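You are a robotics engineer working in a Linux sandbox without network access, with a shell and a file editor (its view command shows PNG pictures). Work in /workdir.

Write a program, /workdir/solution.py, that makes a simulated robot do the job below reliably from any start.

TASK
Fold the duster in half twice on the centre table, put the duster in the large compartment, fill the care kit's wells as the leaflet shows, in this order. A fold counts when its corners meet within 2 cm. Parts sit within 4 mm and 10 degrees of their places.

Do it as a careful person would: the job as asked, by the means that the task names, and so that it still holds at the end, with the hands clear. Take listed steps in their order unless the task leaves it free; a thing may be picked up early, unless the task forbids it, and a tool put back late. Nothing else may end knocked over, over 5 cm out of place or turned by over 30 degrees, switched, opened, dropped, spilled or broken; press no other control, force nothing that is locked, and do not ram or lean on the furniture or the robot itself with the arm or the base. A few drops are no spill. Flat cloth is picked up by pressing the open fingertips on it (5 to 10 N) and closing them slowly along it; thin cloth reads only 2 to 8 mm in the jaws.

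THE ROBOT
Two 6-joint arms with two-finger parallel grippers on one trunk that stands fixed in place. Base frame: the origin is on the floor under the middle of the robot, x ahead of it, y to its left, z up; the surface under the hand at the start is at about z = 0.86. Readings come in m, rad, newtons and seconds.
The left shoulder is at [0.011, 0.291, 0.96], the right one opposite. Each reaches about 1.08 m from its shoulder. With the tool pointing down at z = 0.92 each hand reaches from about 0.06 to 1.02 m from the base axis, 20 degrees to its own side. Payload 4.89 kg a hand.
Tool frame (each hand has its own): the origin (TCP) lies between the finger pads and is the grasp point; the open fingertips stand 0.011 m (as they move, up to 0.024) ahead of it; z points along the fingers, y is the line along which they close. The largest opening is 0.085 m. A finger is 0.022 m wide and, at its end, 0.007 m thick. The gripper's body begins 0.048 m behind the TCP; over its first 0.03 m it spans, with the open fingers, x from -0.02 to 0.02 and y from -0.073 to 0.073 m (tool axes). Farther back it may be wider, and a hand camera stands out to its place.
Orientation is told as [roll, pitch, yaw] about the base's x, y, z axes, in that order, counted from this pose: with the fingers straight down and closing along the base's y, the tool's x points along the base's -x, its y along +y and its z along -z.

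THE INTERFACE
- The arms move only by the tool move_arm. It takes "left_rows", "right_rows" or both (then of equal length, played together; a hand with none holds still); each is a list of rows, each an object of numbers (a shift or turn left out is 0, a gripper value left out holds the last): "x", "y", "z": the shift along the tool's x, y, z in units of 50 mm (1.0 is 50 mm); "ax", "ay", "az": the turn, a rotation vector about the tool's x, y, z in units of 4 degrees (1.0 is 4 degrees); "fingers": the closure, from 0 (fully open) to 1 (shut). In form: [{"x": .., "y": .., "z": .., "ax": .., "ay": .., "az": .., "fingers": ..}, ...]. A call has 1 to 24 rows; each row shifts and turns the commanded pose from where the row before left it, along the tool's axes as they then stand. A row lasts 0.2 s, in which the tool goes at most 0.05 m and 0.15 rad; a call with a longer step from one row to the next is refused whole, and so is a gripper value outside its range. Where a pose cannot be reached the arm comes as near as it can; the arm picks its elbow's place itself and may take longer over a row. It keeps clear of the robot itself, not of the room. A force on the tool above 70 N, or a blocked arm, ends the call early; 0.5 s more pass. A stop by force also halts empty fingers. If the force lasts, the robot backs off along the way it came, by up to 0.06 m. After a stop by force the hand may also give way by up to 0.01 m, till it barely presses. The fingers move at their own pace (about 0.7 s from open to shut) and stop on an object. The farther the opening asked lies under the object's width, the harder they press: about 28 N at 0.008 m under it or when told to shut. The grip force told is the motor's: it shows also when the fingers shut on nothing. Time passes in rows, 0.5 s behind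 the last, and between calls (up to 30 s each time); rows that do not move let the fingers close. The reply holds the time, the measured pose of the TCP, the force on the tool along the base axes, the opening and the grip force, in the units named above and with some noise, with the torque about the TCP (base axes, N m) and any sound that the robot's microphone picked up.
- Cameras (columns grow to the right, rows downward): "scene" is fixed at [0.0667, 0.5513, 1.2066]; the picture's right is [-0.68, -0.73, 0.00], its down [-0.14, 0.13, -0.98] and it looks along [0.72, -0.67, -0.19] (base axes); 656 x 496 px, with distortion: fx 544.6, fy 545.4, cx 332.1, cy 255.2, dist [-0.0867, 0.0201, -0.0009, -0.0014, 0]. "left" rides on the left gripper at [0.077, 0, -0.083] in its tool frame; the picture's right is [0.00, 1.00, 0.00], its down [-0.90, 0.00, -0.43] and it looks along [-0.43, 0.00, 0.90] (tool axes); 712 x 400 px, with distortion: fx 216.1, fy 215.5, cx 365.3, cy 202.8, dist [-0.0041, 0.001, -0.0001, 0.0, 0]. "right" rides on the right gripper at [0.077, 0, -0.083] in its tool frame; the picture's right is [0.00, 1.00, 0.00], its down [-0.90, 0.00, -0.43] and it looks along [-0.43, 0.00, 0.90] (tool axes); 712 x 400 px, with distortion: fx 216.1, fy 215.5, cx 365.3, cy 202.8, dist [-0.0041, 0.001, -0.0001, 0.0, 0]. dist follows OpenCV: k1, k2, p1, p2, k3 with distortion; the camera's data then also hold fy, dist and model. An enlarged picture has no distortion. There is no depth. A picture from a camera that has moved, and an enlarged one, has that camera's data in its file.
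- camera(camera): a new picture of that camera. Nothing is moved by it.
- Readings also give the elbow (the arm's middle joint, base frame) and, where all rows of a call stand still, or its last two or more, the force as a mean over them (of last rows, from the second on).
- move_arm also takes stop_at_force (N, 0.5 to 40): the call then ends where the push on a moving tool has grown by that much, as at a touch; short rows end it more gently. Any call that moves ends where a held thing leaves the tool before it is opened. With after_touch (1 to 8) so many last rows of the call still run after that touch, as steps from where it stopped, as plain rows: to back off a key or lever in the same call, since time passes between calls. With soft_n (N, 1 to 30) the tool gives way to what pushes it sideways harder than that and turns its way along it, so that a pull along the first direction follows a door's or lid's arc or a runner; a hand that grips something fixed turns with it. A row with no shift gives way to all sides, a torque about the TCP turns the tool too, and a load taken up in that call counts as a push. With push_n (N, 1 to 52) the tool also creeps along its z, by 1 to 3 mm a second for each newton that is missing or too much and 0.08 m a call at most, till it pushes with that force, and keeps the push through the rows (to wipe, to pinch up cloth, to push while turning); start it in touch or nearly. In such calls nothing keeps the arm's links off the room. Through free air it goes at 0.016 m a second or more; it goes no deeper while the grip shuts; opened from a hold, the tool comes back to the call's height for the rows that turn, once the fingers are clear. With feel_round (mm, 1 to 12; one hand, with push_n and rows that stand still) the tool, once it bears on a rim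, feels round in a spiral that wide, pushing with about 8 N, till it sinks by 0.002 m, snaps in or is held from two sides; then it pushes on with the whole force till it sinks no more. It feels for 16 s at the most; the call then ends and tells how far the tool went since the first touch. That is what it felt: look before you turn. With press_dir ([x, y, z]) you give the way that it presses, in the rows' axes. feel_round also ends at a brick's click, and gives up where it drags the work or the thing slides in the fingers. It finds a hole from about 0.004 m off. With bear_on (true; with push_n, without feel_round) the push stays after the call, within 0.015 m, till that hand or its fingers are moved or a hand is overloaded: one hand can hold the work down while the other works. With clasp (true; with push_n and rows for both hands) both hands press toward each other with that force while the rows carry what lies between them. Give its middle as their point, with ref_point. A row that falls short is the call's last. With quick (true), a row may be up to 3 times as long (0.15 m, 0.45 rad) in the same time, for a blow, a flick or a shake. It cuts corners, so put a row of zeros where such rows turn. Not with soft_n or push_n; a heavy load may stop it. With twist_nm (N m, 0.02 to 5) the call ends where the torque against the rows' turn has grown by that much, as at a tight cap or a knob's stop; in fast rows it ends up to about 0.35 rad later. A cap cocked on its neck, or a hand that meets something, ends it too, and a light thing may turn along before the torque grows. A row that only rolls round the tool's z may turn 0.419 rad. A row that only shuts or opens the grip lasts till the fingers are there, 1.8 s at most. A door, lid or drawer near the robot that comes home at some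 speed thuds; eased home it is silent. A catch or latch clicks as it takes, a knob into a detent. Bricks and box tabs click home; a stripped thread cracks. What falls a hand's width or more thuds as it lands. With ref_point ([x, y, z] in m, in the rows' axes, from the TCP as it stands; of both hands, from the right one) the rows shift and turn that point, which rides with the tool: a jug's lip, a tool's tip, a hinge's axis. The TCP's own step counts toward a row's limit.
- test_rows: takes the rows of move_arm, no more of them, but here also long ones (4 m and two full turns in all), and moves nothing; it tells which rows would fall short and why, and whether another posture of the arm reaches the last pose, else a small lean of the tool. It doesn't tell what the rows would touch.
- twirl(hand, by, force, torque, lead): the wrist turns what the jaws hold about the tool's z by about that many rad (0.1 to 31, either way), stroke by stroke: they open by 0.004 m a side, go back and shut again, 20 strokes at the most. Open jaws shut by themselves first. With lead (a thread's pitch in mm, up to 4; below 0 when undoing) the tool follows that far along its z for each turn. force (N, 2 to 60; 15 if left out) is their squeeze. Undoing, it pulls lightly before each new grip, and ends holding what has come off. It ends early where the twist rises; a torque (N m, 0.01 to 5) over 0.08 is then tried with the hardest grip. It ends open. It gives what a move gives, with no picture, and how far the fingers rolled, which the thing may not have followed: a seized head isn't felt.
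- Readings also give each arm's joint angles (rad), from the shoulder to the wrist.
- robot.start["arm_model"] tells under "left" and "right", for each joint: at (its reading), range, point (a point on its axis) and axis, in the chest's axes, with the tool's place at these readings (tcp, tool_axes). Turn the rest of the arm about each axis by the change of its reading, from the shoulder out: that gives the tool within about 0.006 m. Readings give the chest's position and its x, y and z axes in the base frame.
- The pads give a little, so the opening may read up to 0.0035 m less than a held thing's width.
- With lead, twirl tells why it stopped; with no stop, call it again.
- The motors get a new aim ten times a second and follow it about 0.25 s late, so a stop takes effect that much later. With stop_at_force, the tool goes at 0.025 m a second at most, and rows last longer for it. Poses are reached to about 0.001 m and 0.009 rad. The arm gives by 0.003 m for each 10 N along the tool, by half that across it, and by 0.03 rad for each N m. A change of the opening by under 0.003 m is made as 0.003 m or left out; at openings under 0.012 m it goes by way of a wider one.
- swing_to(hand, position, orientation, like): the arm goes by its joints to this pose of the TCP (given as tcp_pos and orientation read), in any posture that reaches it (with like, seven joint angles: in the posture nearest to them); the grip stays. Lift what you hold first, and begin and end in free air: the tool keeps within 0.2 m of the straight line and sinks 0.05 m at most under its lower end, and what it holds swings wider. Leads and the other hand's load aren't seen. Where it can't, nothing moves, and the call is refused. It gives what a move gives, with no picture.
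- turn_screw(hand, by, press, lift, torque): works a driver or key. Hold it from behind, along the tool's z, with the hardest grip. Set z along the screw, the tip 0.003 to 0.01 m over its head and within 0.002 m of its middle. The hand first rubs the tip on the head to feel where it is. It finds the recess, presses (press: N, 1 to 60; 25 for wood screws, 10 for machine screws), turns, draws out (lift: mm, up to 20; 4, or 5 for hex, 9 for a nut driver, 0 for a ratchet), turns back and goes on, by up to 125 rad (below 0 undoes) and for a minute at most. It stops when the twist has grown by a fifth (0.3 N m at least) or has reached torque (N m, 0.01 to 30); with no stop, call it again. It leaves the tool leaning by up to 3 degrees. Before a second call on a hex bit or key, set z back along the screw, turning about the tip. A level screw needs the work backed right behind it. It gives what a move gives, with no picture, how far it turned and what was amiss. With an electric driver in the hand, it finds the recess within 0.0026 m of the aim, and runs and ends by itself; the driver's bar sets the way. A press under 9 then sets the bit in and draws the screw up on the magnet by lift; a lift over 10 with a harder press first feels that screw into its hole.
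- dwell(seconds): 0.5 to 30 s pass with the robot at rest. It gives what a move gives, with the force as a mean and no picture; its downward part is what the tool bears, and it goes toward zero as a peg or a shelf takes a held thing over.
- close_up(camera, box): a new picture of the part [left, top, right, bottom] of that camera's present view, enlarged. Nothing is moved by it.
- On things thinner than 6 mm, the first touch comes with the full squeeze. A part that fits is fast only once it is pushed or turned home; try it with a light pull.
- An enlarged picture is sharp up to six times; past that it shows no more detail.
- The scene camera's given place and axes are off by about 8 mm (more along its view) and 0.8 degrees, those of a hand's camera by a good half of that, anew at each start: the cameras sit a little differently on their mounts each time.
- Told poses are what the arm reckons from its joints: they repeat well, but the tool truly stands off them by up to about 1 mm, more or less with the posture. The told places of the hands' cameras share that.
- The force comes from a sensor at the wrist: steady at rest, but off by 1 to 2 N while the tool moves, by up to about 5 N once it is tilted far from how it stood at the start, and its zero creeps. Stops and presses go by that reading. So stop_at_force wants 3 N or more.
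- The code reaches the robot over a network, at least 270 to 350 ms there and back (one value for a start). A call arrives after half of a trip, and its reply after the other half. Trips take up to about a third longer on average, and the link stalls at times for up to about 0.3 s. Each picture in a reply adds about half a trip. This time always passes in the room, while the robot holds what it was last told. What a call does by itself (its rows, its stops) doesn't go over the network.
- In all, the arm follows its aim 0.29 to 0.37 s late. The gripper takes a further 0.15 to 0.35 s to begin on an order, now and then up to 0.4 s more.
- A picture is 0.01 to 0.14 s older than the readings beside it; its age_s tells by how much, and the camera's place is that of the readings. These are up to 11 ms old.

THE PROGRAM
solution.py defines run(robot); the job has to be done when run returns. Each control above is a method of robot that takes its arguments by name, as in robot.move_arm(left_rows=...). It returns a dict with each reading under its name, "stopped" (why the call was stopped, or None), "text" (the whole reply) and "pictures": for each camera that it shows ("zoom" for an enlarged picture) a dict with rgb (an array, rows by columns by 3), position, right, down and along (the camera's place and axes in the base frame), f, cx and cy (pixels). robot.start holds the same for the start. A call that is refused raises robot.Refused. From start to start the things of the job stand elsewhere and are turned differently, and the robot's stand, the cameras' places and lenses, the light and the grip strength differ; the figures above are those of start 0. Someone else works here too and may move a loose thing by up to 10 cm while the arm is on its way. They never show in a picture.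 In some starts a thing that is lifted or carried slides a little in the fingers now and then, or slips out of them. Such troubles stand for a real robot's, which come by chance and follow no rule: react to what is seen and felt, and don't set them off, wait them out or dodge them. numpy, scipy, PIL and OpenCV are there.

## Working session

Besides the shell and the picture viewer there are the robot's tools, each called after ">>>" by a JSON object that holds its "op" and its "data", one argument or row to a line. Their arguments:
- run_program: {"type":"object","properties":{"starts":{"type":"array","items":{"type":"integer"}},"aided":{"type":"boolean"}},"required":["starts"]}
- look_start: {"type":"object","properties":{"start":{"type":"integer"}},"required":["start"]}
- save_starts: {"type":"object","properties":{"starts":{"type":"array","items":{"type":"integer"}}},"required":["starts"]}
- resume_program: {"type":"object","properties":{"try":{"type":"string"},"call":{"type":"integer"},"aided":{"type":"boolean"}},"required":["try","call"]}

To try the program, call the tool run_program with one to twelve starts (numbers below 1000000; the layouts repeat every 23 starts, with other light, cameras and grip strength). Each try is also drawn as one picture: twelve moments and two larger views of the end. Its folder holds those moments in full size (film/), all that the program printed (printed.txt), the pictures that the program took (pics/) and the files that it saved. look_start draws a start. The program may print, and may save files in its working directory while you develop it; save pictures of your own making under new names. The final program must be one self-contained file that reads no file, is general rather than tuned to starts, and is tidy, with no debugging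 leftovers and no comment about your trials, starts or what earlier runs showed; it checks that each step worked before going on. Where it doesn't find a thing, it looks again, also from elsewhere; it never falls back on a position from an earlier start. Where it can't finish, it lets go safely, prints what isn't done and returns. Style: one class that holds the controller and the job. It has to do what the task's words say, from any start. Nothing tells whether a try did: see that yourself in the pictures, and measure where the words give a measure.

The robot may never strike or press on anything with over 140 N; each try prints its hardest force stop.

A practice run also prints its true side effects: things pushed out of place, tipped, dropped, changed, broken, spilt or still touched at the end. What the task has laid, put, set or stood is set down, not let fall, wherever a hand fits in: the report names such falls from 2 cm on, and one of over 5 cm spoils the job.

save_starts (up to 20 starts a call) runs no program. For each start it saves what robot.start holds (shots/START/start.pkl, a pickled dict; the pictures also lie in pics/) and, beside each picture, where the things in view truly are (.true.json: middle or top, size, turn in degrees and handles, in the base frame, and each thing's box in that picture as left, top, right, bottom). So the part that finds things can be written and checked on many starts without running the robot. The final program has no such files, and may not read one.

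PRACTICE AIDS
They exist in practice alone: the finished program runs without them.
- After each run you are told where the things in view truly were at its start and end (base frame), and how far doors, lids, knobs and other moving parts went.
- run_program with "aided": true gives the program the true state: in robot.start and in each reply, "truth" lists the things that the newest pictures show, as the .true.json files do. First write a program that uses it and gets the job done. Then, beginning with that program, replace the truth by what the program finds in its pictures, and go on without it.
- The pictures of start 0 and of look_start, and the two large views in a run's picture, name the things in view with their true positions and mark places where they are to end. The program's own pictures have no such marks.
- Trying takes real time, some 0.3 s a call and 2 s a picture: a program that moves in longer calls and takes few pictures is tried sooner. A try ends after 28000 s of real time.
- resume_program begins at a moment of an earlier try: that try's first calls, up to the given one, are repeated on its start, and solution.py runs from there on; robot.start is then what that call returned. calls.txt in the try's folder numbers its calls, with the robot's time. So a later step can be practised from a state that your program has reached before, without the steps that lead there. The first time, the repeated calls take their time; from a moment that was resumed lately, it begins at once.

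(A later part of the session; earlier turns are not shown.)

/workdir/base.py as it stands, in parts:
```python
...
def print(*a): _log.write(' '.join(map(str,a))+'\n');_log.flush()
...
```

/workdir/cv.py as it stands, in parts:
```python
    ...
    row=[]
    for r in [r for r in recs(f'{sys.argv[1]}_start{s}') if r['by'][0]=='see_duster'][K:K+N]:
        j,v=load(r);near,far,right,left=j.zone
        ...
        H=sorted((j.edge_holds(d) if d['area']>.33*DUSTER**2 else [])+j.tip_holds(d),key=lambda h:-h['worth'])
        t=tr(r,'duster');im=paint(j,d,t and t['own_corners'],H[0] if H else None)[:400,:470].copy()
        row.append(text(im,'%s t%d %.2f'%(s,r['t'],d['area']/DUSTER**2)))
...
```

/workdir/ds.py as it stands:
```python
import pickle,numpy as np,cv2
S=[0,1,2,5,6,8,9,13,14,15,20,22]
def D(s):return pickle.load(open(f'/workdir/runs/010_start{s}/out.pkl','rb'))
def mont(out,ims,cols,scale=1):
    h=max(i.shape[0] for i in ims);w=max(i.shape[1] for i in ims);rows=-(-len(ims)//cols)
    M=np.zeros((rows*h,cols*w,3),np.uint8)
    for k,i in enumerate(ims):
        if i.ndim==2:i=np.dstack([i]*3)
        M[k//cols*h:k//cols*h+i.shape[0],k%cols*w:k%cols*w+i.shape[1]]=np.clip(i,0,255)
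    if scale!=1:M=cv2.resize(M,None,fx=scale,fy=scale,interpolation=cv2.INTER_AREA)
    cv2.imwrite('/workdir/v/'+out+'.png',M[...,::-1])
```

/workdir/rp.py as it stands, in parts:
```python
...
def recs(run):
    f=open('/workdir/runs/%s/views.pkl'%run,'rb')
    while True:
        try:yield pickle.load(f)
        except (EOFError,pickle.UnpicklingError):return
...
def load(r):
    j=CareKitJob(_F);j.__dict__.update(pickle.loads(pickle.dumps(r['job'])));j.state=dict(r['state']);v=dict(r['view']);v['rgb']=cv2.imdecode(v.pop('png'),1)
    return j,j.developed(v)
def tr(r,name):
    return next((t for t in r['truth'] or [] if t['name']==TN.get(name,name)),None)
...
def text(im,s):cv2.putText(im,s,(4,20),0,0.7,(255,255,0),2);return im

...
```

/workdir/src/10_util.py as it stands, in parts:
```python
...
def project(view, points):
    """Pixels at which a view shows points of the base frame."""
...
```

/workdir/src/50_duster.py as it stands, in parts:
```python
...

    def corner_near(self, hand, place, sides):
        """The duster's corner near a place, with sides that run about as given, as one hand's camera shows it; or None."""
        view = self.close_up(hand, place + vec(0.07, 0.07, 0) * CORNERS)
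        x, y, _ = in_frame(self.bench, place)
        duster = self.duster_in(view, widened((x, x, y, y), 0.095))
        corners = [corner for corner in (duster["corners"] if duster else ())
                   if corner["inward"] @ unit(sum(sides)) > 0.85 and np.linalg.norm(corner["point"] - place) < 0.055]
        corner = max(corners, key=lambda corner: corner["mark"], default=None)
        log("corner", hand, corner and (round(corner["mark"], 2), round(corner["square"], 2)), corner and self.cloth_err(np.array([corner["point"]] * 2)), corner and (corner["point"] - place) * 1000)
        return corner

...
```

```bash
cd /workdir; cat runs/015_start19/log.txt | sed -n '/SEEN/,$p' | cut -c1-200; echo; cat runs/015_start10/log.txt | sed -n '/FOLD/,$p' | cut -c1-200
```

```text
 245 SEEN 0 0.22 0.220 0.131 0.22 (139,105,1) (178,201,1) (143,327,1) (104,157,18) | tips (-200,-364,287) (137,268,361) w [85.1, 85.1] F 
 245 SPREAD tips False 0.031 0.228 (-1, -1) c0:21 c2:20 span 180
 254 pressed 0.23 (141,105,1) (178,201,1) (134,333,1) (113,163,11) | tips (144,127,1) (141,306,1) w [38.8, 38.5] F [[-1, -1, 8], [0, 1, 6]]
 263 shut 0.21 (145,105,17) (177,200,1) (139,326,16) (106,165,11) | tips (145,127,2) (141,306,2) w [2.8, 2.8] F 
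 265 lifted 0.2 (144,105,41) (176,199,1) (139,326,43) (106,166,12) | tips (144,127,26) (141,306,29) w [2.8, 2.4] F 
 268 hang 0.21 (-42,23,386) (-6,46,239) (-41,244,383) (-119,210,265) | tips (-42,44,371) (-40,224,368) w [2.8, 2.4] F 
 278 taut 0.16 (-42,24,386) (-46,161,240) (-41,402,379) (-61,268,264) | tips (-42,46,372) (-40,382,365) w [2.8, 2.4] F [[0, 3, -1], [0, -2, 0]]
 284 laid 0.31 (322,23,41) (228,149,13) (326,390,39) (214,263,1) | tips (329,47,33) (330,368,27) w [2.8, 2.4] F 
 288 opened 0.34 (319,33,9) (229,149,13) (326,393,25) (213,265,1) | tips (329,47,33) (330,368,28) w [29.7, 29.7] F 
 296 SEEN 0 0.39 0.373 0.157 0.34 (319,33,9) (229,149,13) (326,393,25) (213,265,1) | tips (-200,-363,286) (137,268,361) w [85.1, 85.1] F 
 296 SPREAD tips False 0.043 3.4 (1, -1) c0:20 c3:21 span 234
 307 pressed 0.34 (330,36,0) (229,149,13) (326,393,25) (213,265,1) | tips (342,52,13) (235,258,0) w [38.8, 38.8] F [[-3, -2, 5], [0, 0, 7]]
 325 shut 0.33 (348,45,0) (228,149,13) (324,393,23) (228,271,1) | tips (348,56,6) (234,258,1) w [6.3, 2.4] F 
 328 lifted 0.33 (350,51,20) (229,149,14) (324,393,25) (228,271,26) | tips (347,55,32) (235,258,27) w [2.8, 2.4] F 
 332 hang 0.15 (-45,40,355) (-67,30,123) (-67,308,107) (-41,294,370) | tips (-41,47,371) (-41,278,371) w [2.4, 2.4] F 
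 335 taut 0.07 (-38,33,353) (-52,48,117) (-34,324,105) (-42,320,370) | tips (-41,49,370) (-41,305,370) w [2.4, 2.4] F [[-1, 1, -1], [0, -2, 0]]
 340 laid 0.78 (341,35,15) (115,14,8) (82,305,1) (329,305,25) | tips (329,48,30) (329,290,26) w [2.4, 2.4] F 
 342 opened 0.86 (307,36,10) (115,14,8) (82,305,1) (358,307,16) | tips (329,48,31) (329,290,27) w [29.7, 29.7] F 
 351 SEEN 0 0.94 0.300 0.295 0.87 (307,36,14) (115,14,8) (82,305,1) (358,307,16) | tips (-201,-364,284) (137,268,361) w [85.1, 85.1] F 
 351 FOLD 1 0.09 (1, -1) away [1.0, 0.002, 0.0] c1:15 c2:20 span 267
 361 pressed 0.87 (307,36,14) (115,13,6) (82,305,1) (358,307,16) | tips (127,25,0) (99,292,0) w [38.1, 38.5] F [[-1, -1, 7], [0, 0, 7]]
 365 shut 0.88 (382,31,8) (127,22,1) (96,305,2) (343,318,16) | tips (128,25,2) (98,292,1) w [2.4, 2.4] F 
 367 lifted 0.87 (380,31,8) (126,21,27) (96,305,29) (341,318,16) | tips (127,25,27) (98,292,28) w [2.4, 2.4] F 
 370 hang 0.11 (-10,24,38) (-31,43,300) (-31,323,300) (-7,314,46) | tips (-30,46,300) (-31,310,299) w [2.4, 2.4] F 
 376 look 0.53 (32,26,1) (133,42,87) (133,325,87) (42,313,1) | tips (134,45,88) (133,312,86) w [2.4, 2.4] F 
 376 corner right (np.float64(0.0), np.float64(0.0)) c0:5 c0:5 span 0 [-14.1, -6.7, 2.0]
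 376 corner left (np.float64(0.41), np.float64(0.62)) c3:14 c3:14 span 0 [-15.5, -2.9, 2.0]
 380 down 0.5 (28,26,3) (56,37,7) (54,320,10) (42,313,1) | tips (57,40,8) (55,307,9) w [2.4, 2.4] F [[-1, 1, 1], [0, 0, 0]]
 383 opened 0.51 (28,25,1) (49,38,6) (47,320,16) (44,309,1) | tips (57,40,8) (55,307,8) w [29.7, 29.7] F 
 385 left 0.51 (28,25,1) (49,38,6) (31,320,13) (43,309,1) | tips (57,40,77) (55,307,79) w [29.7, 29.7] F 
 391 SEEN 1 0.52 0.309 0.150 0.51 (28,25,1) (49,38,6) (31,320,13) (43,309,1) | tips (-201,-364,286) (136,269,362) w [84.7, 85.1] F 
 391 FOLD 2 0.451 (-1, 1) away [1.0, 0.002, 0.0] c1:109 c1:9 span 118
 406 pressed 0.51 (26,25,1) (48,39,2) (31,320,13) (43,309,1) | tips (159,35,0) (44,34,2) w [45.1, 45.1] F [[0, -1, 6], [1, 0, 7]]
 410 shut 0.49 (29,34,1) (62,35,8) (36,306,6) (23,298,1) | tips (158,36,2) (44,34,5) w [6.6, 2.4] F 
 412 lifted 0.46 (29,33,26) (62,35,32) (38,302,5) (26,293,1) | tips (158,36,27) (44,34,30) w [3.8, 2.4] F 
 416 hang 0.07 (-31,180,302) (-31,143,300) (-18,144,23) (-58,163,35) | tips (-33,48,301) (-31,163,302) w [3.8, 2.4] F 
 422 look 0.3 (133,180,89) (134,143,87) (49,160,7) (22,158,10) | tips (135,43,89) (134,163,89) w [3.8, 2.4] F 
 422 corner right (np.float64(0.33), np.float64(0.42)) c3:139 c3:139 span 0 [-18.8, -11.3, 2.0]
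 422 corner left (np.float64(0.47), np.float64(0.88)) c3:4 c3:4 span 0 [-29.3, -25.3, 2.0]
 426 down 0.26 (41,164,12) (45,127,11) (48,162,1) (21,159,12) | tips (52,27,11) (43,146,12) w [3.8, 2.4] F [[-1, 4, 0], [2, -5, 4]]
 430 opened 0.27 (40,163,8) (44,136,8) (48,162,3) (20,161,8) | tips (51,28,12) (43,146,13) w [30.1, 30.4] F 
 431 left 0.27 (41,162,8) (43,136,8) (48,162,3) (20,161,8) | tips (53,25,79) (43,147,79) w [30.1, 30.4] F 
 437 SEEN 2 0.30 0.169 0.169 0.27 (41,162,8) (43,136,8) (48,162,3) (20,161,8) | tips (-200,-364,287) (137,267,362) w [85.1, 85.1] F 
 437 STOW 0.32 (-1, 1) c1:169 c2:120 span 137
 446 pressed 0.26 (41,162,8) (43,136,8) (47,162,3) (20,161,8) | tips (162,16,-1) (169,152,0) w [52.8, 52.8] F [[0, 0, 7], [0, -1, 7]]
 454 shut 0.25 (61,167,8) (61,144,8) (67,167,4) (40,167,8) | tips (163,16,3) (169,152,4) w [6.6, 2.1] F 
 457 lifted 0.25 (61,167,7) (62,143,8) (66,166,3) (40,166,8) | tips (162,16,28) (169,152,29) w [2.8, 2.1] F 
 461 over 0.11 (178,-140,24) (155,-91,98) (184,-101,63) (179,-140,23) | tips (156,-222,201) (155,-85,203) w [2.8, 2.1] F 
 466 down 0.24 (180,-143,22) (151,-112,18) (218,-110,16) (182,-141,16) | tips (261,-222,27) (260,-84,31) w [2.8, 2.1] F [[-1, 0, 2], [2, -1, 0]]
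 470 opened 0.24 (180,-142,21) (149,-113,16) (218,-110,16) (182,-141,16) | tips (261,-222,27) (260,-84,32) w [30.8, 30.1] F 
 471 left 0.24 (180,-143,21) (149,-113,16) (218,-110,16) (182,-141,16) | tips (263,-223,97) (260,-86,102) w [30.4, 30.1] F 
 480 END 0.24 (180,-143,21) (149,-113,16) (218,-110,16) (182,-141,16) | tips (222,-165,222) (-201,356,287) w [85.1, 30.1] F 

 288 FOLD 1 0.0 (1, -1) away [1.0, -0.01, 0.0] c0:20 c1:17 span 258
 299 pressed 0.82 (85,40,1) (127,326,7) (345,315,14) (325,27,4) | tips (100,56,0) (136,313,0) w [38.4, 39.3] F [[0, -1, 9], [0, 0, 7]]
 302 shut 0.82 (97,39,1) (138,321,8) (342,312,26) (316,22,5) | tips (100,56,2) (137,312,1) w [2.4, 2.4] F 
 304 lifted 0.82 (97,39,27) (137,321,35) (350,308,27) (314,22,5) | tips (99,55,28) (136,313,28) w [2.4, 2.4] F 
 306 hang 0.13 (-25,31,299) (-23,314,306) (-19,325,33) (-14,43,40) | tips (-25,47,299) (-23,305,299) w [2.4, 2.4] F 
 312 look 0.52 (137,28,88) (140,312,93) (74,323,1) (47,32,1) | tips (138,45,89) (140,304,86) w [2.4, 2.4] F 
 312 corner right (np.float64(0.65), np.float64(0.78)) c3:16 c3:16 span 0 [-21.0, -3.7, 2.0]
 312 corner left (np.float64(0.64), np.float64(0.86)) c2:33 c2:33 span 0 [-14.6, 4.0, 2.0]
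 317 down 0.44 (53,29,8) (63,313,15) (71,324,1) (46,33,1) | tips (54,46,8) (62,304,8) w [2.4, 2.4] F [[0, 0, 0], [0, 0, 1]]
 319 opened 0.45 (52,29,6) (51,311,19) (71,324,1) (44,32,1) | tips (54,46,8) (62,304,8) w [30.4, 30.4] F 
 320 left 0.45 (51,29,6) (46,314,16) (71,324,1) (44,32,1) | tips (54,47,78) (63,304,78) w [30.4, 30.4] F 
 326 SEEN 1 0.48 0.313 0.140 0.45 (51,29,6) (46,314,16) (71,324,1) (44,32,1) | tips (-90,-260,286) (193,271,366) w [85.2, 84.8] F 
 326 FOLD 2 0.391 (-1, 1) away [1.0, -0.01, 0.0] c0:100 c3:4 span 107
 341 pressed 0.46 (38,33,4) (48,313,14) (73,323,1) (46,31,1) | tips (150,33,3) (47,36,2) w [45.6, 45.2] F [[-2, -1, 7], [0, 0, 4]]
 346 shut 0.43 (43,36,10) (45,297,13) (71,307,1) (51,31,1) | tips (150,33,4) (48,36,4) w [2.0, 2.4] F 
 347 lifted 0.43 (42,36,37) (45,296,13) (72,305,1) (55,12,1) | tips (150,33,31) (47,36,31) w [1.5, 2.4] F 
 351 hang 0.14 (-25,160,310) (-60,167,45) (-70,14,-32) (-4,89,175) | tips (-27,46,299) (-26,155,302) w [1.5, 2.0] F 
 356 look 0.34 (140,157,97) (47,166,1) (-13,46,-67) (203,49,14) | tips (137,45,91) (139,154,89) w [1.5, 2.0] F 
 356 corner right None None None
 356 corner left (np.float64(0.22), np.float64(0.62)) c1:2 c1:2 span 0 [-8.0, -2.9, 2.0]
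 363 opened 0.58 (329,172,16) (72,172,1) (-27,24,-15) (230,63,13) | tips (287,43,43) (288,152,41) w [29.6, 30.4] F 
 370 SEEN 0 0.62 0.329 0.198 0.58 (329,172,16) (72,172,1) (-27,24,-15) (230,63,13) | tips (-91,-260,287) (192,270,365) w [84.8, 85.2] F 
 370 SPREAD edge False 0.178 0.046 (-1, -1) c2:70 c3:80 span 232
 378 pressed 0.57 (329,172,16) (72,172,1) (-29,22,-10) (230,63,13) | tips (38,-3,-1) (271,-7,10) w [38.8, 38.1] F [[-2, 0, 9], [0, 0, 6]]
 387 shut 0.58 (331,163,15) (72,172,1) (-33,7,5) (229,58,12) | tips (38,-3,2) (271,-2,11) w [5.3, 6.8] F 
 389 lifted 0.59 (336,151,13) (72,172,1) (-33,7,8) (229,47,11) | tips (38,-4,28) (271,-6,38) w [1.5, 2.4] F 
 393 hang 0.12 (-41,359,211) (-45,103,89) (-40,-22,350) (-38,241,295) | tips (-36,49,369) (-36,281,368) w [1.5, 2.4] F 
 399 laid 0.83 (190,363,7) (61,101,1) (318,-27,14) (295,235,13) | tips (332,44,24) (336,276,24) w [1.5, 2.4] F 
 402 opened 0.87 (190,363,8) (61,101,1) (318,-27,16) (295,236,11) | tips (332,44,24) (336,276,24) w [29.6, 30.4] F 
 409 SEEN 0 0.94 0.325 0.323 0.87 (190,363,8) (61,101,1) (318,-27,16) (295,236,11) | tips (-89,-261,287) (192,272,365) w [85.2, 84.8] F 
 409 FOLD 1 0.0 (1, -1) away [1.0, -0.01, 0.0] c1:16 c0:14 span 265
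 420 pressed 0.87 (188,363,1) (62,101,1) (318,-27,16) (295,236,11) | tips (76,108,0) (193,348,0) w [38.1, 38.4] F [[0, 1, 8], [0, -1, 8]]
 428 shut 0.85 (192,352,24) (74,106,1) (304,-23,20) (282,238,5) | tips (76,108,2) (193,349,2) w [4.1, 6.8] F 
 430 lifted 0.82 (192,348,54) (75,106,28) (302,-23,20) (279,238,5) | tips (76,108,28) (192,348,28) w [2.4, 1.5] F 
 433 hang 0.11 (-24,312,325) (-25,46,299) (-14,24,33) (-78,294,58) | tips (-26,49,299) (-24,312,300) w [2.4, 1.5] F 
 439 look 0.55 (141,312,112) (138,43,85) (36,27,3) (47,318,15) | tips (138,46,85) (141,312,86) w [2.4, 1.5] F 
 439 corner right (np.float64(0.68), np.float64(0.81)) c2:2 c2:2 span 0 [-18.5, -3.2, 2.0]
 439 corner left (np.float64(0.39), np.float64(0.8)) c3:10 c3:10 span 0 [-17.2, -4.8, 2.0]
 443 down 0.5 (60,307,34) (56,40,8) (25,29,5) (48,319,13) | tips (56,43,8) (60,308,8) w [2.4, 1.5] F [[0, -1, 1], [0, 0, 0]]
 446 opened 0.51 (46,309,25) (45,43,4) (25,28,2) (42,320,8) | tips (56,43,8) (60,308,9) w [30.4, 29.6] F 
 448 left 0.51 (46,310,24) (43,38,4) (25,27,2) (46,319,14) | tips (56,43,77) (60,308,79) w [30.4, 29.6] F 
 454 SEEN 1 0.52 0.307 0.151 0.51 (46,310,24) (43,38,4) (25,27,2) (46,319,14) | tips (-91,-260,284) (192,270,366) w [84.8, 85.2] F 
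 454 FOLD 2 0.302 (-1, 1) away [1.0, -0.01, 0.0] c1:115 c1:3 span 119
 469 pressed 0.5 (46,310,24) (44,36,7) (27,26,2) (46,319,14) | tips (158,32,3) (42,36,1) w [45.2, 45.6] F [[1, 0, 6], [-1, -1, 7]]
 473 shut 0.47 (39,294,22) (56,36,15) (30,37,1) (41,302,14) | tips (157,33,4) (42,37,4) w [2.4, 3.2] F 
 474 lifted 0.45 (38,290,21) (55,36,42) (30,37,27) (41,298,14) | tips (157,33,30) (42,37,30) w [2.4, 3.2] F 
 478 hang 0.06 (-20,173,39) (-26,155,312) (-27,179,300) (-23,160,31) | tips (-26,49,303) (-26,166,302) w [2.4, 3.2] F 
 484 look 0.3 (37,170,3) (139,153,101) (138,177,88) (31,166,2) | tips (138,46,90) (139,163,90) w [2.4, 3.2] F 
 484 corner right (np.float64(0.42), np.float64(0.51)) c3:140 c3:140 span 0 [-24.8, -5.8, 2.0]
 484 corner left (np.float64(0.18), np.float64(0.22)) c3:6 c3:6 span 0 [-27.5, -11.6, 2.0]
 488 down 0.24 (36,171,1) (49,147,20) (49,171,7) (30,167,1) | tips (50,39,10) (50,157,9) w [2.4, 3.2] F [[0, 6, 1], [0, -6, 1]]
 492 opened 0.25 (36,171,1) (40,139,19) (42,164,5) (30,166,1) | tips (49,40,11) (50,156,10) w [30.4, 29.9] F 
 494 left 0.25 (36,171,1) (40,139,19) (43,164,5) (30,166,1) | tips (50,37,78) (50,159,78) w [30.4, 29.9] F 
 499 SEEN 2 0.27 0.167 0.155 0.25 (36,171,1) (40,139,19) (43,164,5) (30,166,1) | tips (-88,-261,287) (192,272,366) w [85.2, 85.2] F 
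 499 STOW 0.2 (-1, 1) c1:158 c2:112 span 134
 508 pressed 0.25 (36,171,1) (40,139,19) (43,164,5) (30,166,1) | tips (156,29,-1) (157,166,1) w [52.9, 52.9] F [[0, 0, 6], [0, 0, 7]]
 517 shut 0.22 (47,166,1) (57,140,16) (52,160,4) (41,161,1) | tips (156,30,3) (157,166,4) w [10.4, 8.3] F 
 519 lifted 0.21 (41,165,1) (60,144,13) (50,161,7) (35,161,1) | tips (156,30,30) (156,166,30) w [4.1, 4.1] F 
 525 over 0.07 (202,-81,75) (171,-101,107) (179,-91,82) (195,-84,78) | tips (181,-226,201) (182,-91,205) w [4.1, 3.6] F 
y", line 1740, in run
    s.stow(*s.fold_duster());s.rest('left');s.look('right',placed(s.case,vec(0,.06,PLATE)),.3,vec(.13,.13,0));s.note('END')
    ~~~~~~^^^^^^^^^^^^^^^^^^
  File "solution.py", line 1655, in stow
    self.picture("left")
    ~~~~~~~~~~~~^^^^^^^^
  File "solution.py", line 602, in picture
    return self.view_of(hand, self.call("camera", camera=hand)["pictures"][hand])
                              ~~~~~~~~~^^^^^^^^^^^^^^^^^^^^^^^
  File "solution.py", line 1706, in _c
    if s.state['time_s']-s.robot.start['time_s']>LIMIT[0]:raise RuntimeError('time limit')
                                                          ^^^^^^^^^^^^^^^^^^^^^^^^^^^^^^^^
RuntimeError: time limit
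```

```bash
cd /workdir; cat src/30_camera.py
```

```text
    # ---- cameras ----

    def view_of(self, hand, picture):
        told = np.column_stack([picture["right"], picture["down"], picture["along"]])
        view = {"hand": hand, "rgb": picture["rgb"], "told": (vec(*picture["position"]), told),
                "focal": vec(picture["f"], picture.get("fy", picture["f"])), "centre": vec(picture["cx"], picture["cy"]),
                "dist": picture.get("dist", np.zeros(5)), "tool": self.pose(hand), "opening": self.width(hand)}
        return self.developed(view)

    @staticmethod
    def mounted(view, mount):
        """A view whose told camera pose is corrected by a shift and a turn in the camera's own axes."""
        position, axes = view["told"]
        return {**view, "position": position + axes @ mount[:3], "axes": axes @ turn(mount[3:])}

    def developed(self, view):
        """Adds the corrected pose, balanced colours and the mask of what the fingers leave free."""
        view = self.mounted(view, self.mount[view["hand"]])
        white = self.white[view["hand"]]
        colours = cv2.GaussianBlur((view["rgb"] / (170.0 if white is None else white)).astype(np.float32), (0, 0), 0.8)
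        hsv = cv2.cvtColor(colours, cv2.COLOR_RGB2HSV)
        hsv[..., 0] = (hsv[..., 0] + 30) % 360 - 30
        free = np.ones(colours.shape[:2], np.float32)
        point, axes = view["tool"]
        tips, links = self.finger_balls(view["opening"]), self.hand_balls(view["opening"])[:16]
        for balls, side in itertools.product((tips, links), (-1, 1)):
            cloud = (balls[:, None, :3] + (balls[:, None, 3:] + 0.0015) * CORNERS)[side * balls[:, 1] > 0].reshape(-1, 3)
            self.blank(free, view, point + cloud @ axes.T)
        return {**view, "colours": colours, "tones": np.log(colours + 0.25), "hsv": hsv, "free": free, "likeness": {}}

    @staticmethod
    def blank(mask, view, cloud):
        cv2.fillConvexPoly(mask, cv2.convexHull(np.clip(project(view, cloud), -5000, 5000).astype(np.int32)), 0)

    def picture(self, hand):
        return self.view_of(hand, self.call("camera", camera=hand)["pictures"][hand])

    def close_up(self, hand, points):
        """An enlarged view of the space that the given points span."""
        lens = self.robot.start["pictures"][hand]
        point, axes = self.pose(hand)
        now = self.mounted({"told": (point + axes @ CAMERA_MOUNT, axes @ CAMERA_AXES), "focal": lens["f"],
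                            "centre": vec(lens["cx"], lens["cy"]), "dist": np.zeros(5)}, self.mount[hand])
        pixels = project(now, np.reshape(points, (-1, 3)))
        size = vec(*lens["rgb"].shape[1::-1])
        half = np.minimum(np.maximum(np.ptp(pixels, axis=0) / 2, size / 12), size / 2)
        middle = np.clip((pixels.min(0) + pixels.max(0)) / 2, half, size - half)
        box = [int(round(edge)) for edge in (*(middle - half), *(middle + half))]
        return self.view_of(hand, self.call("close_up", camera=hand, box=box)["pictures"]["zoom"])

    def viewpoint(self, hand, target, distance, axes=TOOL_DOWN, alone=False):
        """A free pose, leant as little as can be from the given axes, that has the target in clear sight."""
        leant, _ = self.leanings(axes)
        for further in (0.0, 0.04, 0.08, 0.14):
            points = target - leant @ ((distance + further) * CLEAR_SIGHT + CAMERA_MOUNT)
            good = self.reachable(hand, points, leant, STRETCH - 0.005)
            good &= self.clearance(hand, points, leant, FULL_OPENING) > 0.02
            good &= alone | (self.apart_from_other(hand, points, leant) > 0.02)
            if good.any():
                return points[np.argmax(good)], leant[np.argmax(good)]
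        raise Trouble("no place to look from")

    def look(self, hand, target, distance, extent, axes=TOOL_DOWN):
        """Brings a camera to bear on a box (half sizes: extent) around the target and returns the view."""
        self.travel({hand: self.viewpoint(hand, target, distance, axes)}, FULL_OPENING if self.load[hand] is None else None)
        self.call("dwell", seconds=0.5)
        return self.close_up(hand, target + extent * CORNERS)

    # ---- finding the case ----

    def well(self, name):
        return placed(self.case, vec(*PARTS[name]["well"], CASE_FLOOR))

    def plate_middle(self):
        return placed(self.case, vec(0, (PLATE_AREA[2] + PLATE_AREA[3]) / 2, PLATE))

    def spot_case(self, view):
        """How well the case's dark rim and free wells can be matched in a wide view, and its place and turn there."""
        step, area, half = 0.002, (0.35, 1.3, -0.9, 0.5), 0.23
        pixels = project(view, grid(area, step, RIM - 0.003))
        plan, shown = sample(view["tones"][..., 1], pixels), sample(view["free"], pixels) > 0.99
        plan[~shown] = plan[shown].mean()
        cells = grid((-half, half + step / 2, -half, half + step / 2), step, 0)
        best = -1.0, None
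        for angle in np.radians(np.arange(-42, 43, 3)):
            local = cells @ turn(angle * UP)
            dark = inside(local, CASE_AREA) & ~inside(local, PLATE_AREA)
            used = inside(local, CASE_AREA, 0.012) & ~inside(local, COMPARTMENT_AREA)
            for name, part in PARTS.items():
                well = np.linalg.norm(local[..., :2] - part["well"], axis=-1) < part["shape"][0][0] + WELL_PLAY
                dark, used = dark | well, used & ~(well & (name in self.seated))
            pattern = ((dark[used].mean() - dark) * used).astype(np.float32)
            weight = (used / used.sum()).astype(np.float32)
            spread = cv2.matchTemplate(plan ** 2, weight, cv2.TM_CCORR) - cv2.matchTemplate(plan, weight, cv2.TM_CCORR) ** 2
            fit = cv2.matchTemplate(plan, pattern, cv2.TM_CCORR) / (used.sum() * pattern[used].std() * np.sqrt(spread + 0.003))
            row, column = np.unravel_index(np.argmax(fit), fit.shape)
            if fit[row, column] > best[0]:
                best = fit[row, column], vec(area[0] + half + row * step, area[2] + half + column * step, angle)
        return best

    def plate_edges(self, eye):
        """Points on the free wells' rims and the plate's border as seen from an eye, the ways onto the plate, and weights."""
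        ring = np.array([heading(angle) for angle in np.arange(32) * np.pi / 16])
        pieces = [(vec(*part["well"], PLATE) + (part["shape"][0][0] + WELL_PLAY) * ring, ring, np.ones(len(ring)))
                  for name, part in PARTS.items() if name not in self.seated]
        near, far, right, left = PLATE_AREA
        corners = np.array([(near, right, PLATE), (far, right, PLATE), (far, left, PLATE), (near, left, PLATE)])
        for start, end in zip(corners, np.roll(corners, -1, 0)):
            inward = np.cross(UP, unit(end - start))
            line = np.linspace(start, end, 22)[1:-1] + (RIM - PLATE) * UP * ((eye - start) @ inward < 0)
            pieces.append((line, np.tile(inward, (len(line), 1)), np.full(len(line), 0.25)))
        return [np.concatenate(column) for column in zip(*pieces)]

    def fit_case(self, views, case, mount=None, reaches=(0.005, 0.002, 0.001), play=0.1):
        """Fits the case, and a camera's mount if one is given, to the plate's edges; also tells the share that fits."""
        guess = np.concatenate([case, [] if mount is None else mount])
        doubt = vec(play, play, 6 * play, *[0.015] * 3, *[0.025] * 3)[:len(guess)]

        def shown(view, values, points):
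            return project(view if mount is None else self.mounted(view, values[3:]), placed(values, points))

        def misses(values):
            return np.concatenate([weights * np.sum((shown(view, values, points) - edges) * normals, -1)
                                   for view, points, edges, normals, weights in seen] + [(values - guess) / doubt])

        values, masks = guess, [self.unhidden(view) for view in views]
        for reach in reaches:
            seen, count = [], 0
            for view, mask in zip(views, masks):
                points, inward, weights = self.plate_edges(in_frame(values, view["position"]))
                pixels = shown(view, values, points)
                normals = unit(shown(view, values, points + 1e-4 * np.cross(inward, UP)) - pixels)[:, ::-1] * vec(-1, 1)
                normals *= np.sign(np.sum(normals * (shown(view, values, points + 1e-4 * inward) - pixels), -1))[:, None]
                span = max(2.0, reach * pixels_per_metre(view, placed(values, points.mean(0))))
                edges, steepness = nearest_edges(view["tones"][..., 1], pixels, normals, span)
                visible = sample(mask, pixels[None])[0] > 0.99
                good = visible & (steepness > 0.015)
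                seen.append((view, points[good], edges[good], normals[good], weights[good]))
                count += visible.sum()
            values = least_squares(misses, values, loss="cauchy", f_scale=0.7, x_scale=0.001).x
        gaps = misses(values)[:-len(guess)] / np.concatenate([weights for *_, weights in seen])
        return values, np.sum(np.abs(gaps) < 2.0) / max(count, 16)

    def set_case(self, case):
        """Takes a new pose of the case, and of the parts that sit in it."""
        self.case = case
        self.fixtures["case"] = [box_on(case, CASE_AREA, TABLE, RIM), box_on(case, PLATE_AREA, PLATE, 2.0),
                                 box_on(case, COMPARTMENT_AREA, CASE_FLOOR + self.lining, 2.0)]
        for name in self.seated:
            self.parts[name] = {"foot": self.well(name), "axis": UP, "mark": 1.0}

    def balance(self, view):
        """Takes the grey board's colour beside the case as that camera's white."""
        local = grid(widened(CASE_AREA, 0.045), 0.004, BOARD)
        pixels = project(view, placed(self.case, local[~inside(local, CASE_AREA, 0.015) & (local[..., 0] < 0)]))[None]
        self.white[view["hand"]] = np.median(sample(view["rgb"], pixels)[sample(view["free"], pixels) > 0.99], 0)

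    def find_board(self, view):
        step = 0.002
        self.bench = self.case
        cells = grid(widened(CASE_AREA, 0.2), step, BOARD)
        grey = np.clip(2 - sample(view["hsv"][..., 1], project(view, placed(self.bench, cells))) / 0.07, -1, 1)
        grey[inside(cells, CASE_AREA, 0.02)] = 0
        cover = ndimage.uniform_filter(grey, np.round(BOARD_SIZE / step).astype(int), mode="constant", cval=-1)
        x, y, _ = cells.reshape(-1, 3)[np.argmax(cover + 2 * inside(cells, (0, 0, 0, 0), 0.06))] - step / 2
        self.board = widened((x, x, y, y), *BOARD_SIZE / 2)
        self.fixtures["board"] = [box_on(self.bench, self.board, TABLE, BOARD)]

    def look_for_case(self):
        """Finds the case from high above and returns the view that shows it."""
        last = [] if self.case is None else [self.case + vec(-0.03, 0, 0)]
        for place in last + [(0.76, -0.2), (0.85, 0.0), (0.8, -0.45)]:
            wide = self.look("right", at_height(place, TABLE), 0.45, vec(0.25, 0.4 if last else 0.5, 0))
            fit, case = self.spot_case(wide)
            if fit > 0.45:
                self.set_case(self.fit_case([wide], case)[0])
                return wide
        raise Trouble("the care kit was not found")

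    def find_case(self):
        """Finds the case and its board, and with its wells finds how the right hand's camera is mounted."""
        self.fixtures["unseen"] = [UNSEEN]
        wide = self.look_for_case()
        views = [self.look("right", self.plate_middle(), distance, vec(0.11, 0.07, 0),
                           turn(vec(roll, pitch, 0)) @ turn(yaw * UP) @ TOOL_DOWN)
                 for yaw, pitch, roll, distance in ((1.4, 0, 0.3, 0.25), (0.6, 0.35, -0.25, 0.33), (0, -0.35, 0, 0.23),
                                                    (-1.4, 0, -0.3, 0.25), (0, 0.15, 0, 0.23))]
        values, fit = self.fit_case(views, self.case, np.zeros(6), (0.007, 0.003, 0.001, 0.001))
        if fit < 0.6:
            raise Trouble("the wells could not be measured")
        self.mount["right"] = values[3:]
        self.set_case(values[:3])
        self.balance(self.developed(wide))
        self.find_board(self.developed(wide))

    def support(self, points, margin=0.0):
        """The height of the surface under points."""
        local = in_frame(self.case, points)
        return np.select([inside(local, PLATE_AREA), inside(local, CASE_AREA),
                          inside(in_frame(self.bench, points), self.board, margin)],
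                         [PLATE, CASE_FLOOR + self.lining, BOARD], TABLE)

    # ---- finding the parts ----

    @staticmethod
    def length(name):
        return PARTS[name]["shape"][-1][2]

    def middle(self, name):
        return self.parts[name]["foot"] + self.parts[name]["axis"] * self.length(name) / 2

    def unhidden(self, view, name=None):
        """The mask of the pixels that neither the fingers nor the parts (but for the named one) cover."""
        mask = view["free"].copy()
        if self.grip:
            self.blank(mask, view, view["tool"][0] + self.load["right"][:-8, :3] @ view["tool"][1].T)
        distances = {other: np.linalg.norm(self.middle(other) - view["position"]) for other in self.parts}
        for other, part in self.parts.items():
            if other != name and part["mark"] > 0 and distances[other] < distances.get(name, 9) + 0.01:
                for radius, low, high, _ in PARTS[other]["shape"]:
                    low = PLATE - CASE_FLOOR if other in self.seated and low == 0 else low - 0.001
                    self.blank(mask, view, outline(view, part["foot"][None], part["axis"][None],
                                                   (radius + 0.001, low, high + 0.001))[0][0])
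        return mask

    def outlines(self, name, view, foot, axis, count=8):
        """The colour and the outline of each of a part's cylinders; what is sunk into the plate has no share."""
        shape = PARTS[name]["shape"]
        for index, cylinder in enumerate(shape):
            points, pixels, normals, share = outline(view, foot, axis, cylinder, count, *shape[index + 1:])
            sunk = (points[..., 2] < PLATE - 0.002) & inside(in_frame(self.case, foot), PLATE_AREA)[:, None]
            yield cylinder[3], points, pixels, normals, share * ~sunk

    def evidence(self, name, views, masks, foot, axis, gap):
        """For arrays of poses: how well the visible outline shows the part's colour against another, and how much is visible."""
        total = seen = 0.0
        for view, mask in zip(views, masks):
            span = (gap * pixels_per_metre(view, foot + axis * self.length(name) / 2))[:, None, None]
            for index, (colour, _, pixels, normals, share) in enumerate(self.outlines(name, view, foot, axis)):
                within, without = pixels - span * normals, pixels + span * normals
                step = np.linalg.norm(sample(view["tones"], within) - sample(view["tones"], without), axis=-1)
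                share = (0.4 if index and colour == "black" else 1.0) * share * sample(mask, within)
                tint = sample(likeness(view, colour), within)
                total += np.sum(share * tint * np.minimum(step / COLOURS[colour][3], 1), -1)
                seen += share.sum(-1)
        return total / np.maximum(seen, min(0.3 + 0.3 * len(views), 1.2)), seen

    def fit_part(self, name, views, foot, axis, play, masks=None):
        """Moves a part's rough pose within its play (shifts, turns) till its outline lies on edges; marks it from 0 to 1.

        Each picture may shift a little as well, as the arm's readings are not exact.
        """
        masks = masks or [self.unhidden(view, name) for view in views]
        half = self.length(name) / 2
        start = foot + half * axis
        scales = [pixels_per_metre(view, start) for view in views]
        values = np.zeros(5 + 2 * len(views))

        def posed(values):
            shifted = [{**view, "centre": view["centre"] + 0.0007 * scale * shift}
                       for view, scale, shift in zip(views, scales, values[5:].reshape(-1, 2))]
            return start + values[:3] @ play[0], turn(values[3:5] @ play[1]), shifted

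        def gaps(values):
            centre, turned, shifted = posed(values)
            return np.concatenate([np.sum((project(shifted[index], centre + local @ turned.T) - edges) * normals, -1) / scales[index]
                                   for index, local, edges, normals in seen])

        for reach in (0.005, 0.003, 0.002, 0.001):
            centre, turned, shifted = posed(values)
            seen, columns = [], []
            for index, (view, mask, scale) in enumerate(zip(shifted, masks, scales)):
                for colour, (points,), (pixels,), (normals,), (share,) in self.outlines(
                        name, view, (centre - half * turned @ axis)[None], (turned @ axis)[None], 16):
                    rough = 0.0007 * (colour == "bristle")
                    edges, steepness = nearest_edges(view["tones"], pixels, normals, max(1.5, (reach + rough) * scale),
                                                     likeness(view, colour), 0.0012 * scale)
                    tint = sample(likeness(view, colour), (edges - 0.0012 * scale * normals)[None])[0]
                    seen.append((index, (points - centre) @ turned, edges, normals))
                    columns.append([share * (sample(mask, pixels[None])[0] > 0.99), 0 * share + rough,
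                                    np.minimum(steepness / (0.2 * COLOURS[colour][3]), 1) * (0.5 + 0.5 * tint)])
            shares, roughness, trusts = np.hstack(columns)
            for _ in range(3):
                now = gaps(values)
                slopes = np.stack([gaps(values + 1e-3 * step) - now for step in np.eye(len(values))], 1) / 1e-3
                weights = shares * trusts / (1 + (now / (0.3 * reach + roughness)) ** 2) / 0.0001 ** 2
                values = values - np.linalg.solve(slopes.T * weights @ slopes + np.eye(len(values)),
                                                  slopes.T * weights @ now + values)
        centre, turned, shifted = posed(values)
        foot, axis = centre - half * turned @ axis, turned @ axis
        fitting = np.sum(shares * trusts * (np.abs(gaps(values)) < 0.0007 + roughness)) / max(shares.sum(), 0.6)
        shown, visible = self.evidence(name, shifted, masks, foot[None], axis[None], 0.0015)
        return {"foot": foot, "axis": axis, "mark": np.sqrt(shown[0] * fitting), "visible": visible[0]}

    def best_fits(self, name, views, masks, foot, axis, play, count):
        """Fits the most promising few of many rough poses."""
        marks = self.evidence(name, views, masks, foot, axis, 0.0025)[0]
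        radius, _, body, _ = PARTS[name]["shape"][0]
        others = [other for other, part in self.parts.items() if other == name or part["mark"] == 0]
        for height in (0.3 * body, 0.7 * body):
            marks[self.distance(foot + height * axis, [*others, *self.fixtures]) < radius - 0.004] = 0
        for _ in range(count):
            best = np.argmax(marks)
            if marks[best] > 0.15:
                yield self.fit_part(name, views, foot[best], axis[best], play(axis[best]), masks)
            marks[(np.linalg.norm(foot - foot[best], axis=1) < 0.012) & (axis @ axis[best] > 0.95)] = 0

    def search(self, name, views, places, askew):
        """The best pose of a part near any of the given places (standing, lying or, if asked, askew) and its close rivals."""
        radius, _, body, colour = PARTS[name]["shape"][0]
        half = self.length(name) / 2
        masks = [self.unhidden(view, name) for view in views]
        floor = places + (self.support(places) - places[:, 2])[:, None] * UP
        lures = []
        for view, mask in zip(views, masks):
            busy = np.linalg.norm(cv2.morphologyEx(view["tones"], cv2.MORPH_GRADIENT, np.ones((3, 3))), axis=-1)
            lure = (likeness(view, colour) * mask * (0.1 + np.minimum(2 * busy / COLOURS[colour][3], 1) ** 2)).astype(np.float32)
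            size = radius * view["focal"][0] / max(view["position"][2] - PLATE, 0.1)
            lures.append(cv2.GaussianBlur(lure, (0, 0), size) - 0.7 * cv2.GaussianBlur(lure, (0, 0), 2.5 * size))

        def tilted(tilt, count, around=2 * np.pi):
            return [np.cos(tilt) * UP + np.sin(tilt) * heading(angle) for angle in np.arange(count) * around / count]

        ends = len(PARTS[name]["shape"])
        postures = [([UP] + tilted(0.38, 4 if half < radius else 0), half, 700), (tilted(np.pi / 2, 10 * ends, np.pi * ends), radius, 700)]
        if askew:
            postures += [(tilted(tilt, 14), body / 2 * np.cos(tilt) + radius * np.sin(tilt) - 0.005, 300) for tilt in (0.4, 0.8, 1.2)]
        found = []
        for axes, rise, count in postures:
            middles = floor + rise * UP
            lure = np.max([sample(image, project(view, middles)[:, None])[:, 0] for view, image in zip(views, lures)], 0)
            middles = middles[np.argsort(-lure)[:count]]
            axis = np.repeat(axes, len(middles), 0)
            foot = np.tile(middles, (len(axes), 1)) - axis * (half if rise == half else body / 2)
            found += self.best_fits(name, views, masks, foot, axis, lambda rough: freedom(rough, 0.01 if askew else 0.003, 0.15),
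                                    4 if count > 300 else 2)
        rivals = []
        for part in sorted(found, key=lambda part: -part["mark"]):
            apart = all(np.linalg.norm(part["foot"] - other["foot"] + half * (part["axis"] - other["axis"])) > 0.02 for other in rivals)
            if apart and part["mark"] > max([0.7 * SURE] + [other["mark"] - 0.15 for other in rivals]):
                rivals.append(part)
        return rivals[:3]

    def top_first(self, name, views, part):
        """Turns a lying part's pose end for end if its seam, or else its place beside the board, says so."""
        foot, axis, length = part["foot"], part["axis"], self.length(name)
        if len(PARTS[name]["shape"]) > 1:
            return part
        vote = 10 * axis[2] if abs(axis[2]) > 0.5 else 0.02 * np.sign(axis @ (foot - at_height(self.bench, foot[2])))
        for view in views if PARTS[name]["seam"] and abs(axis[2]) <= 0.5 else ():
            near = unit(np.cross(axis, np.cross(view["position"] - foot, axis)))
            band = PARTS[name]["shape"][0][0] * turn(np.linspace(-0.9, 0.9, 15)[:, None] * axis) @ near
            for sign, height in ((1, SEAM * length), (-1, (1 - SEAM) * length)):
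                pixels = project(view, foot + (height + np.arange(-0.0035, 0.0036, 0.00025))[:, None, None] * axis + band)
                if sample(view["free"], pixels).min() > 0.99:
                    tones = sample(view["tones"], pixels)
                    line = np.median(np.linalg.norm(2 * tones[5:-5] - tones[:-10] - tones[10:], axis=-1), 1)
                    vote += sign * line.max()
        return part if vote > 0 else {**part, "foot": foot + length * axis, "axis": -axis}

    def levelled(self, name, views, part):
        """A fitted pose made exact if the part plainly stands or lies on a level surface, else None."""
        radius, _, body, _ = PARTS[name]["shape"][0]
        foot, axis = part["foot"], part["axis"]
        under = self.support(foot + np.outer([0.005, body - 0.005], axis))
        if axis[2] > np.cos(0.2):
            top = foot + axis * self.length(name)
            foot, axis = at_height(top, self.support(top, radius / 2)), UP
        elif abs(axis[2]) < 0.3 and under[0] == under[1]:
            foot, axis = at_height(foot, under[0] + radius), unit(at_height(axis, 0))
        else:
            return None
        level = self.fit_part(name, views, foot, axis, freedom(axis))
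        in_case = inside(in_frame(self.case, foot), CASE_AREA, 0.01)
        return level if level["mark"] > part["mark"] - 0.15 and not in_case else None

    def inspect(self, name, guess):
        """Measures a part's doubtful pose from close by and from three sides."""
        half = self.length(name) / 2
        middle = guess["foot"] + half * guess["axis"]
        views = [self.look("right", middle, 0.23, half + 0.025, turn(lean) @ turn(yaw * UP) @ TOOL_DOWN)
                 for yaw, lean in ((1.2, vec(0.3, 0, 0)), (0, vec(0, -0.3, 0)), (-1.2, vec(-0.3, 0, 0)))]
        places = at_height(middle, 0) + grid(widened((0, 0, 0, 0), 0.025), 0.002, 0).reshape(-1, 3)
        fits = [self.fit_part(name, views, guess["foot"], guess["axis"], freedom(guess["axis"], 0.02, 0.3)),
                *self.search(name, views, places, True)]
        part = self.top_first(name, views, max(fits, key=lambda part: part["mark"]))
        log("inspected", name, guess["mark"], part["mark"], self.err(name, part))
        return self.levelled(name, views, part) or part

    def sits(self, name, views):
        """Whether views show a part standing in its well."""
        part = self.fit_part(name, views, self.well(name), UP, freedom(UP, lean=0.15 if len(views) > 1 else 1e-4))
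        log("sits", name, len(views), part["mark"], part["visible"], (part["foot"] - self.well(name)) * 1000, part["axis"][2])
        top = part["foot"] + self.length(name) * (part["axis"] - UP)
        return part["mark"] > (LIKELY if name in self.seated else SURE) and np.linalg.norm(top - self.well(name)) < 0.0045

    def check_case(self):
        """Finds the case anew and sees which parts sit in their wells; returns the views of the plate."""
        self.look_for_case()
        views = [self.look("right", self.plate_middle() + 0.02 * UP, 0.28, vec(0.13, 0.1, 0.02), turn(vec(roll, 0.1, 0)) @ TOOL_DOWN)
                 for roll in (0.4, -0.4)]
        self.set_case(self.fit_case(views, self.case)[0])
        self.seated = {name for name in PARTS if self.sits(name, views)}
        self.set_case(self.case)
        return views

    def survey(self):
        """Looks for all parts: in front of the case first, then farther round for those that are missing."""
        self.fixtures["unseen"] = [UNSEEN]
        views, doubts = self.check_case() if self.parts else [], {}
        wanted = sorted(set(PARTS) - self.seated, key=lambda name: list(COLOURS).index(PARTS[name]["shape"][0][3]))
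        for name in set(wanted) & set(self.parts):
            self.parts[name]["mark"] = 0.0
        near, _, right, left = self.board
        for x, ys in ((near + 0.05, (right + 0.03, (right + left) / 2, left)), (near + 0.2, (left, 0, right - 0.05)),
                      (near + 0.12, (right - 0.12, -0.1, 0.1, left + 0.15))):
            if not wanted:
                break
            views += [self.look("right", placed(self.bench, vec(x, y, PLATE)), 0.31, vec(0.12, 0.19, 0)) for y in ys]
            places = placed(self.bench, grid((near - 0.06, x + 0.13, min(ys) - 0.18, max(ys) + 0.16), 0.004, 0).reshape(-1, 3))
            for name in list(wanted):
                rivals = self.search(name, views, places, len(views) > 5)
                log("search", name, len(views), vec(0, *[r["mark"] for r in rivals]), self.err(name, rivals[0]) if rivals else "")
                if rivals:
                    level = self.levelled(name, views, self.top_first(name, views, rivals[0]))
                    self.parts[name] = level or rivals[0]
                    doubts[name] = [] if level and len(rivals) == 1 else rivals
                    if rivals[0]["mark"] > (SURE if PARTS[name]["shape"][0][3] not in ("black", "white") else 0.55):
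                        wanted.remove(name)
        for name, rivals in doubts.items():
            if rivals:
                self.parts[name] = max((self.inspect(name, rival) for rival in rivals), key=lambda part: part["mark"])
        del self.fixtures["unseen"]
```

```bash
cd /workdir; cat > tmp/a.py <<'E'
from rp import *
ims=[]
for run in ('015_start19','015_start10'):
    R=list(recs(run))
    for r in R:
        if r['by'][0] in('see_duster','stow','look') and r['t']>385 or (r['by'][0]=='corner_near' and 370<r['t']<425):
            j,v=load(r);im=v['rgb'].copy();t=tr(r,'duster')
            if t:
                for i,p in enumerate(project(v,np.array(t['own_corners']))):cv2.putText(im,str(i),np.round(p).astype(int).tolist(),0,.5,(0,0,255),1);cv2.circle(im,np.round(p).astype(int).tolist(),2,(0,0,255),-1)
            ims.append(text(im,'%s %d %s'%(run[9:],r['t'],r['by'][0])))
print(tr(R[-1],'duster'))
mont('a',ims[:12],3,0.8)
E
PYTHONPATH=.:$PYTHONPATH python3 tmp/a.py
```

```text
{'name': 'duster', 'centre': [0.638, -0.002, 0.865], 'corners': [[0.57, 0.066, 0.861], [0.574, -0.076, 0.861], [0.711, -0.077, 0.874], [0.708, 0.072, 0.862]], 'top_z': 0.889, 'own_corners': [[0.576, 0.071, 0.861], [0.58, 0.039, 0.879], [0.583, 0.064, 0.865], [0.57, 0.066, 0.861]], 'lies_open': 0.25}
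```

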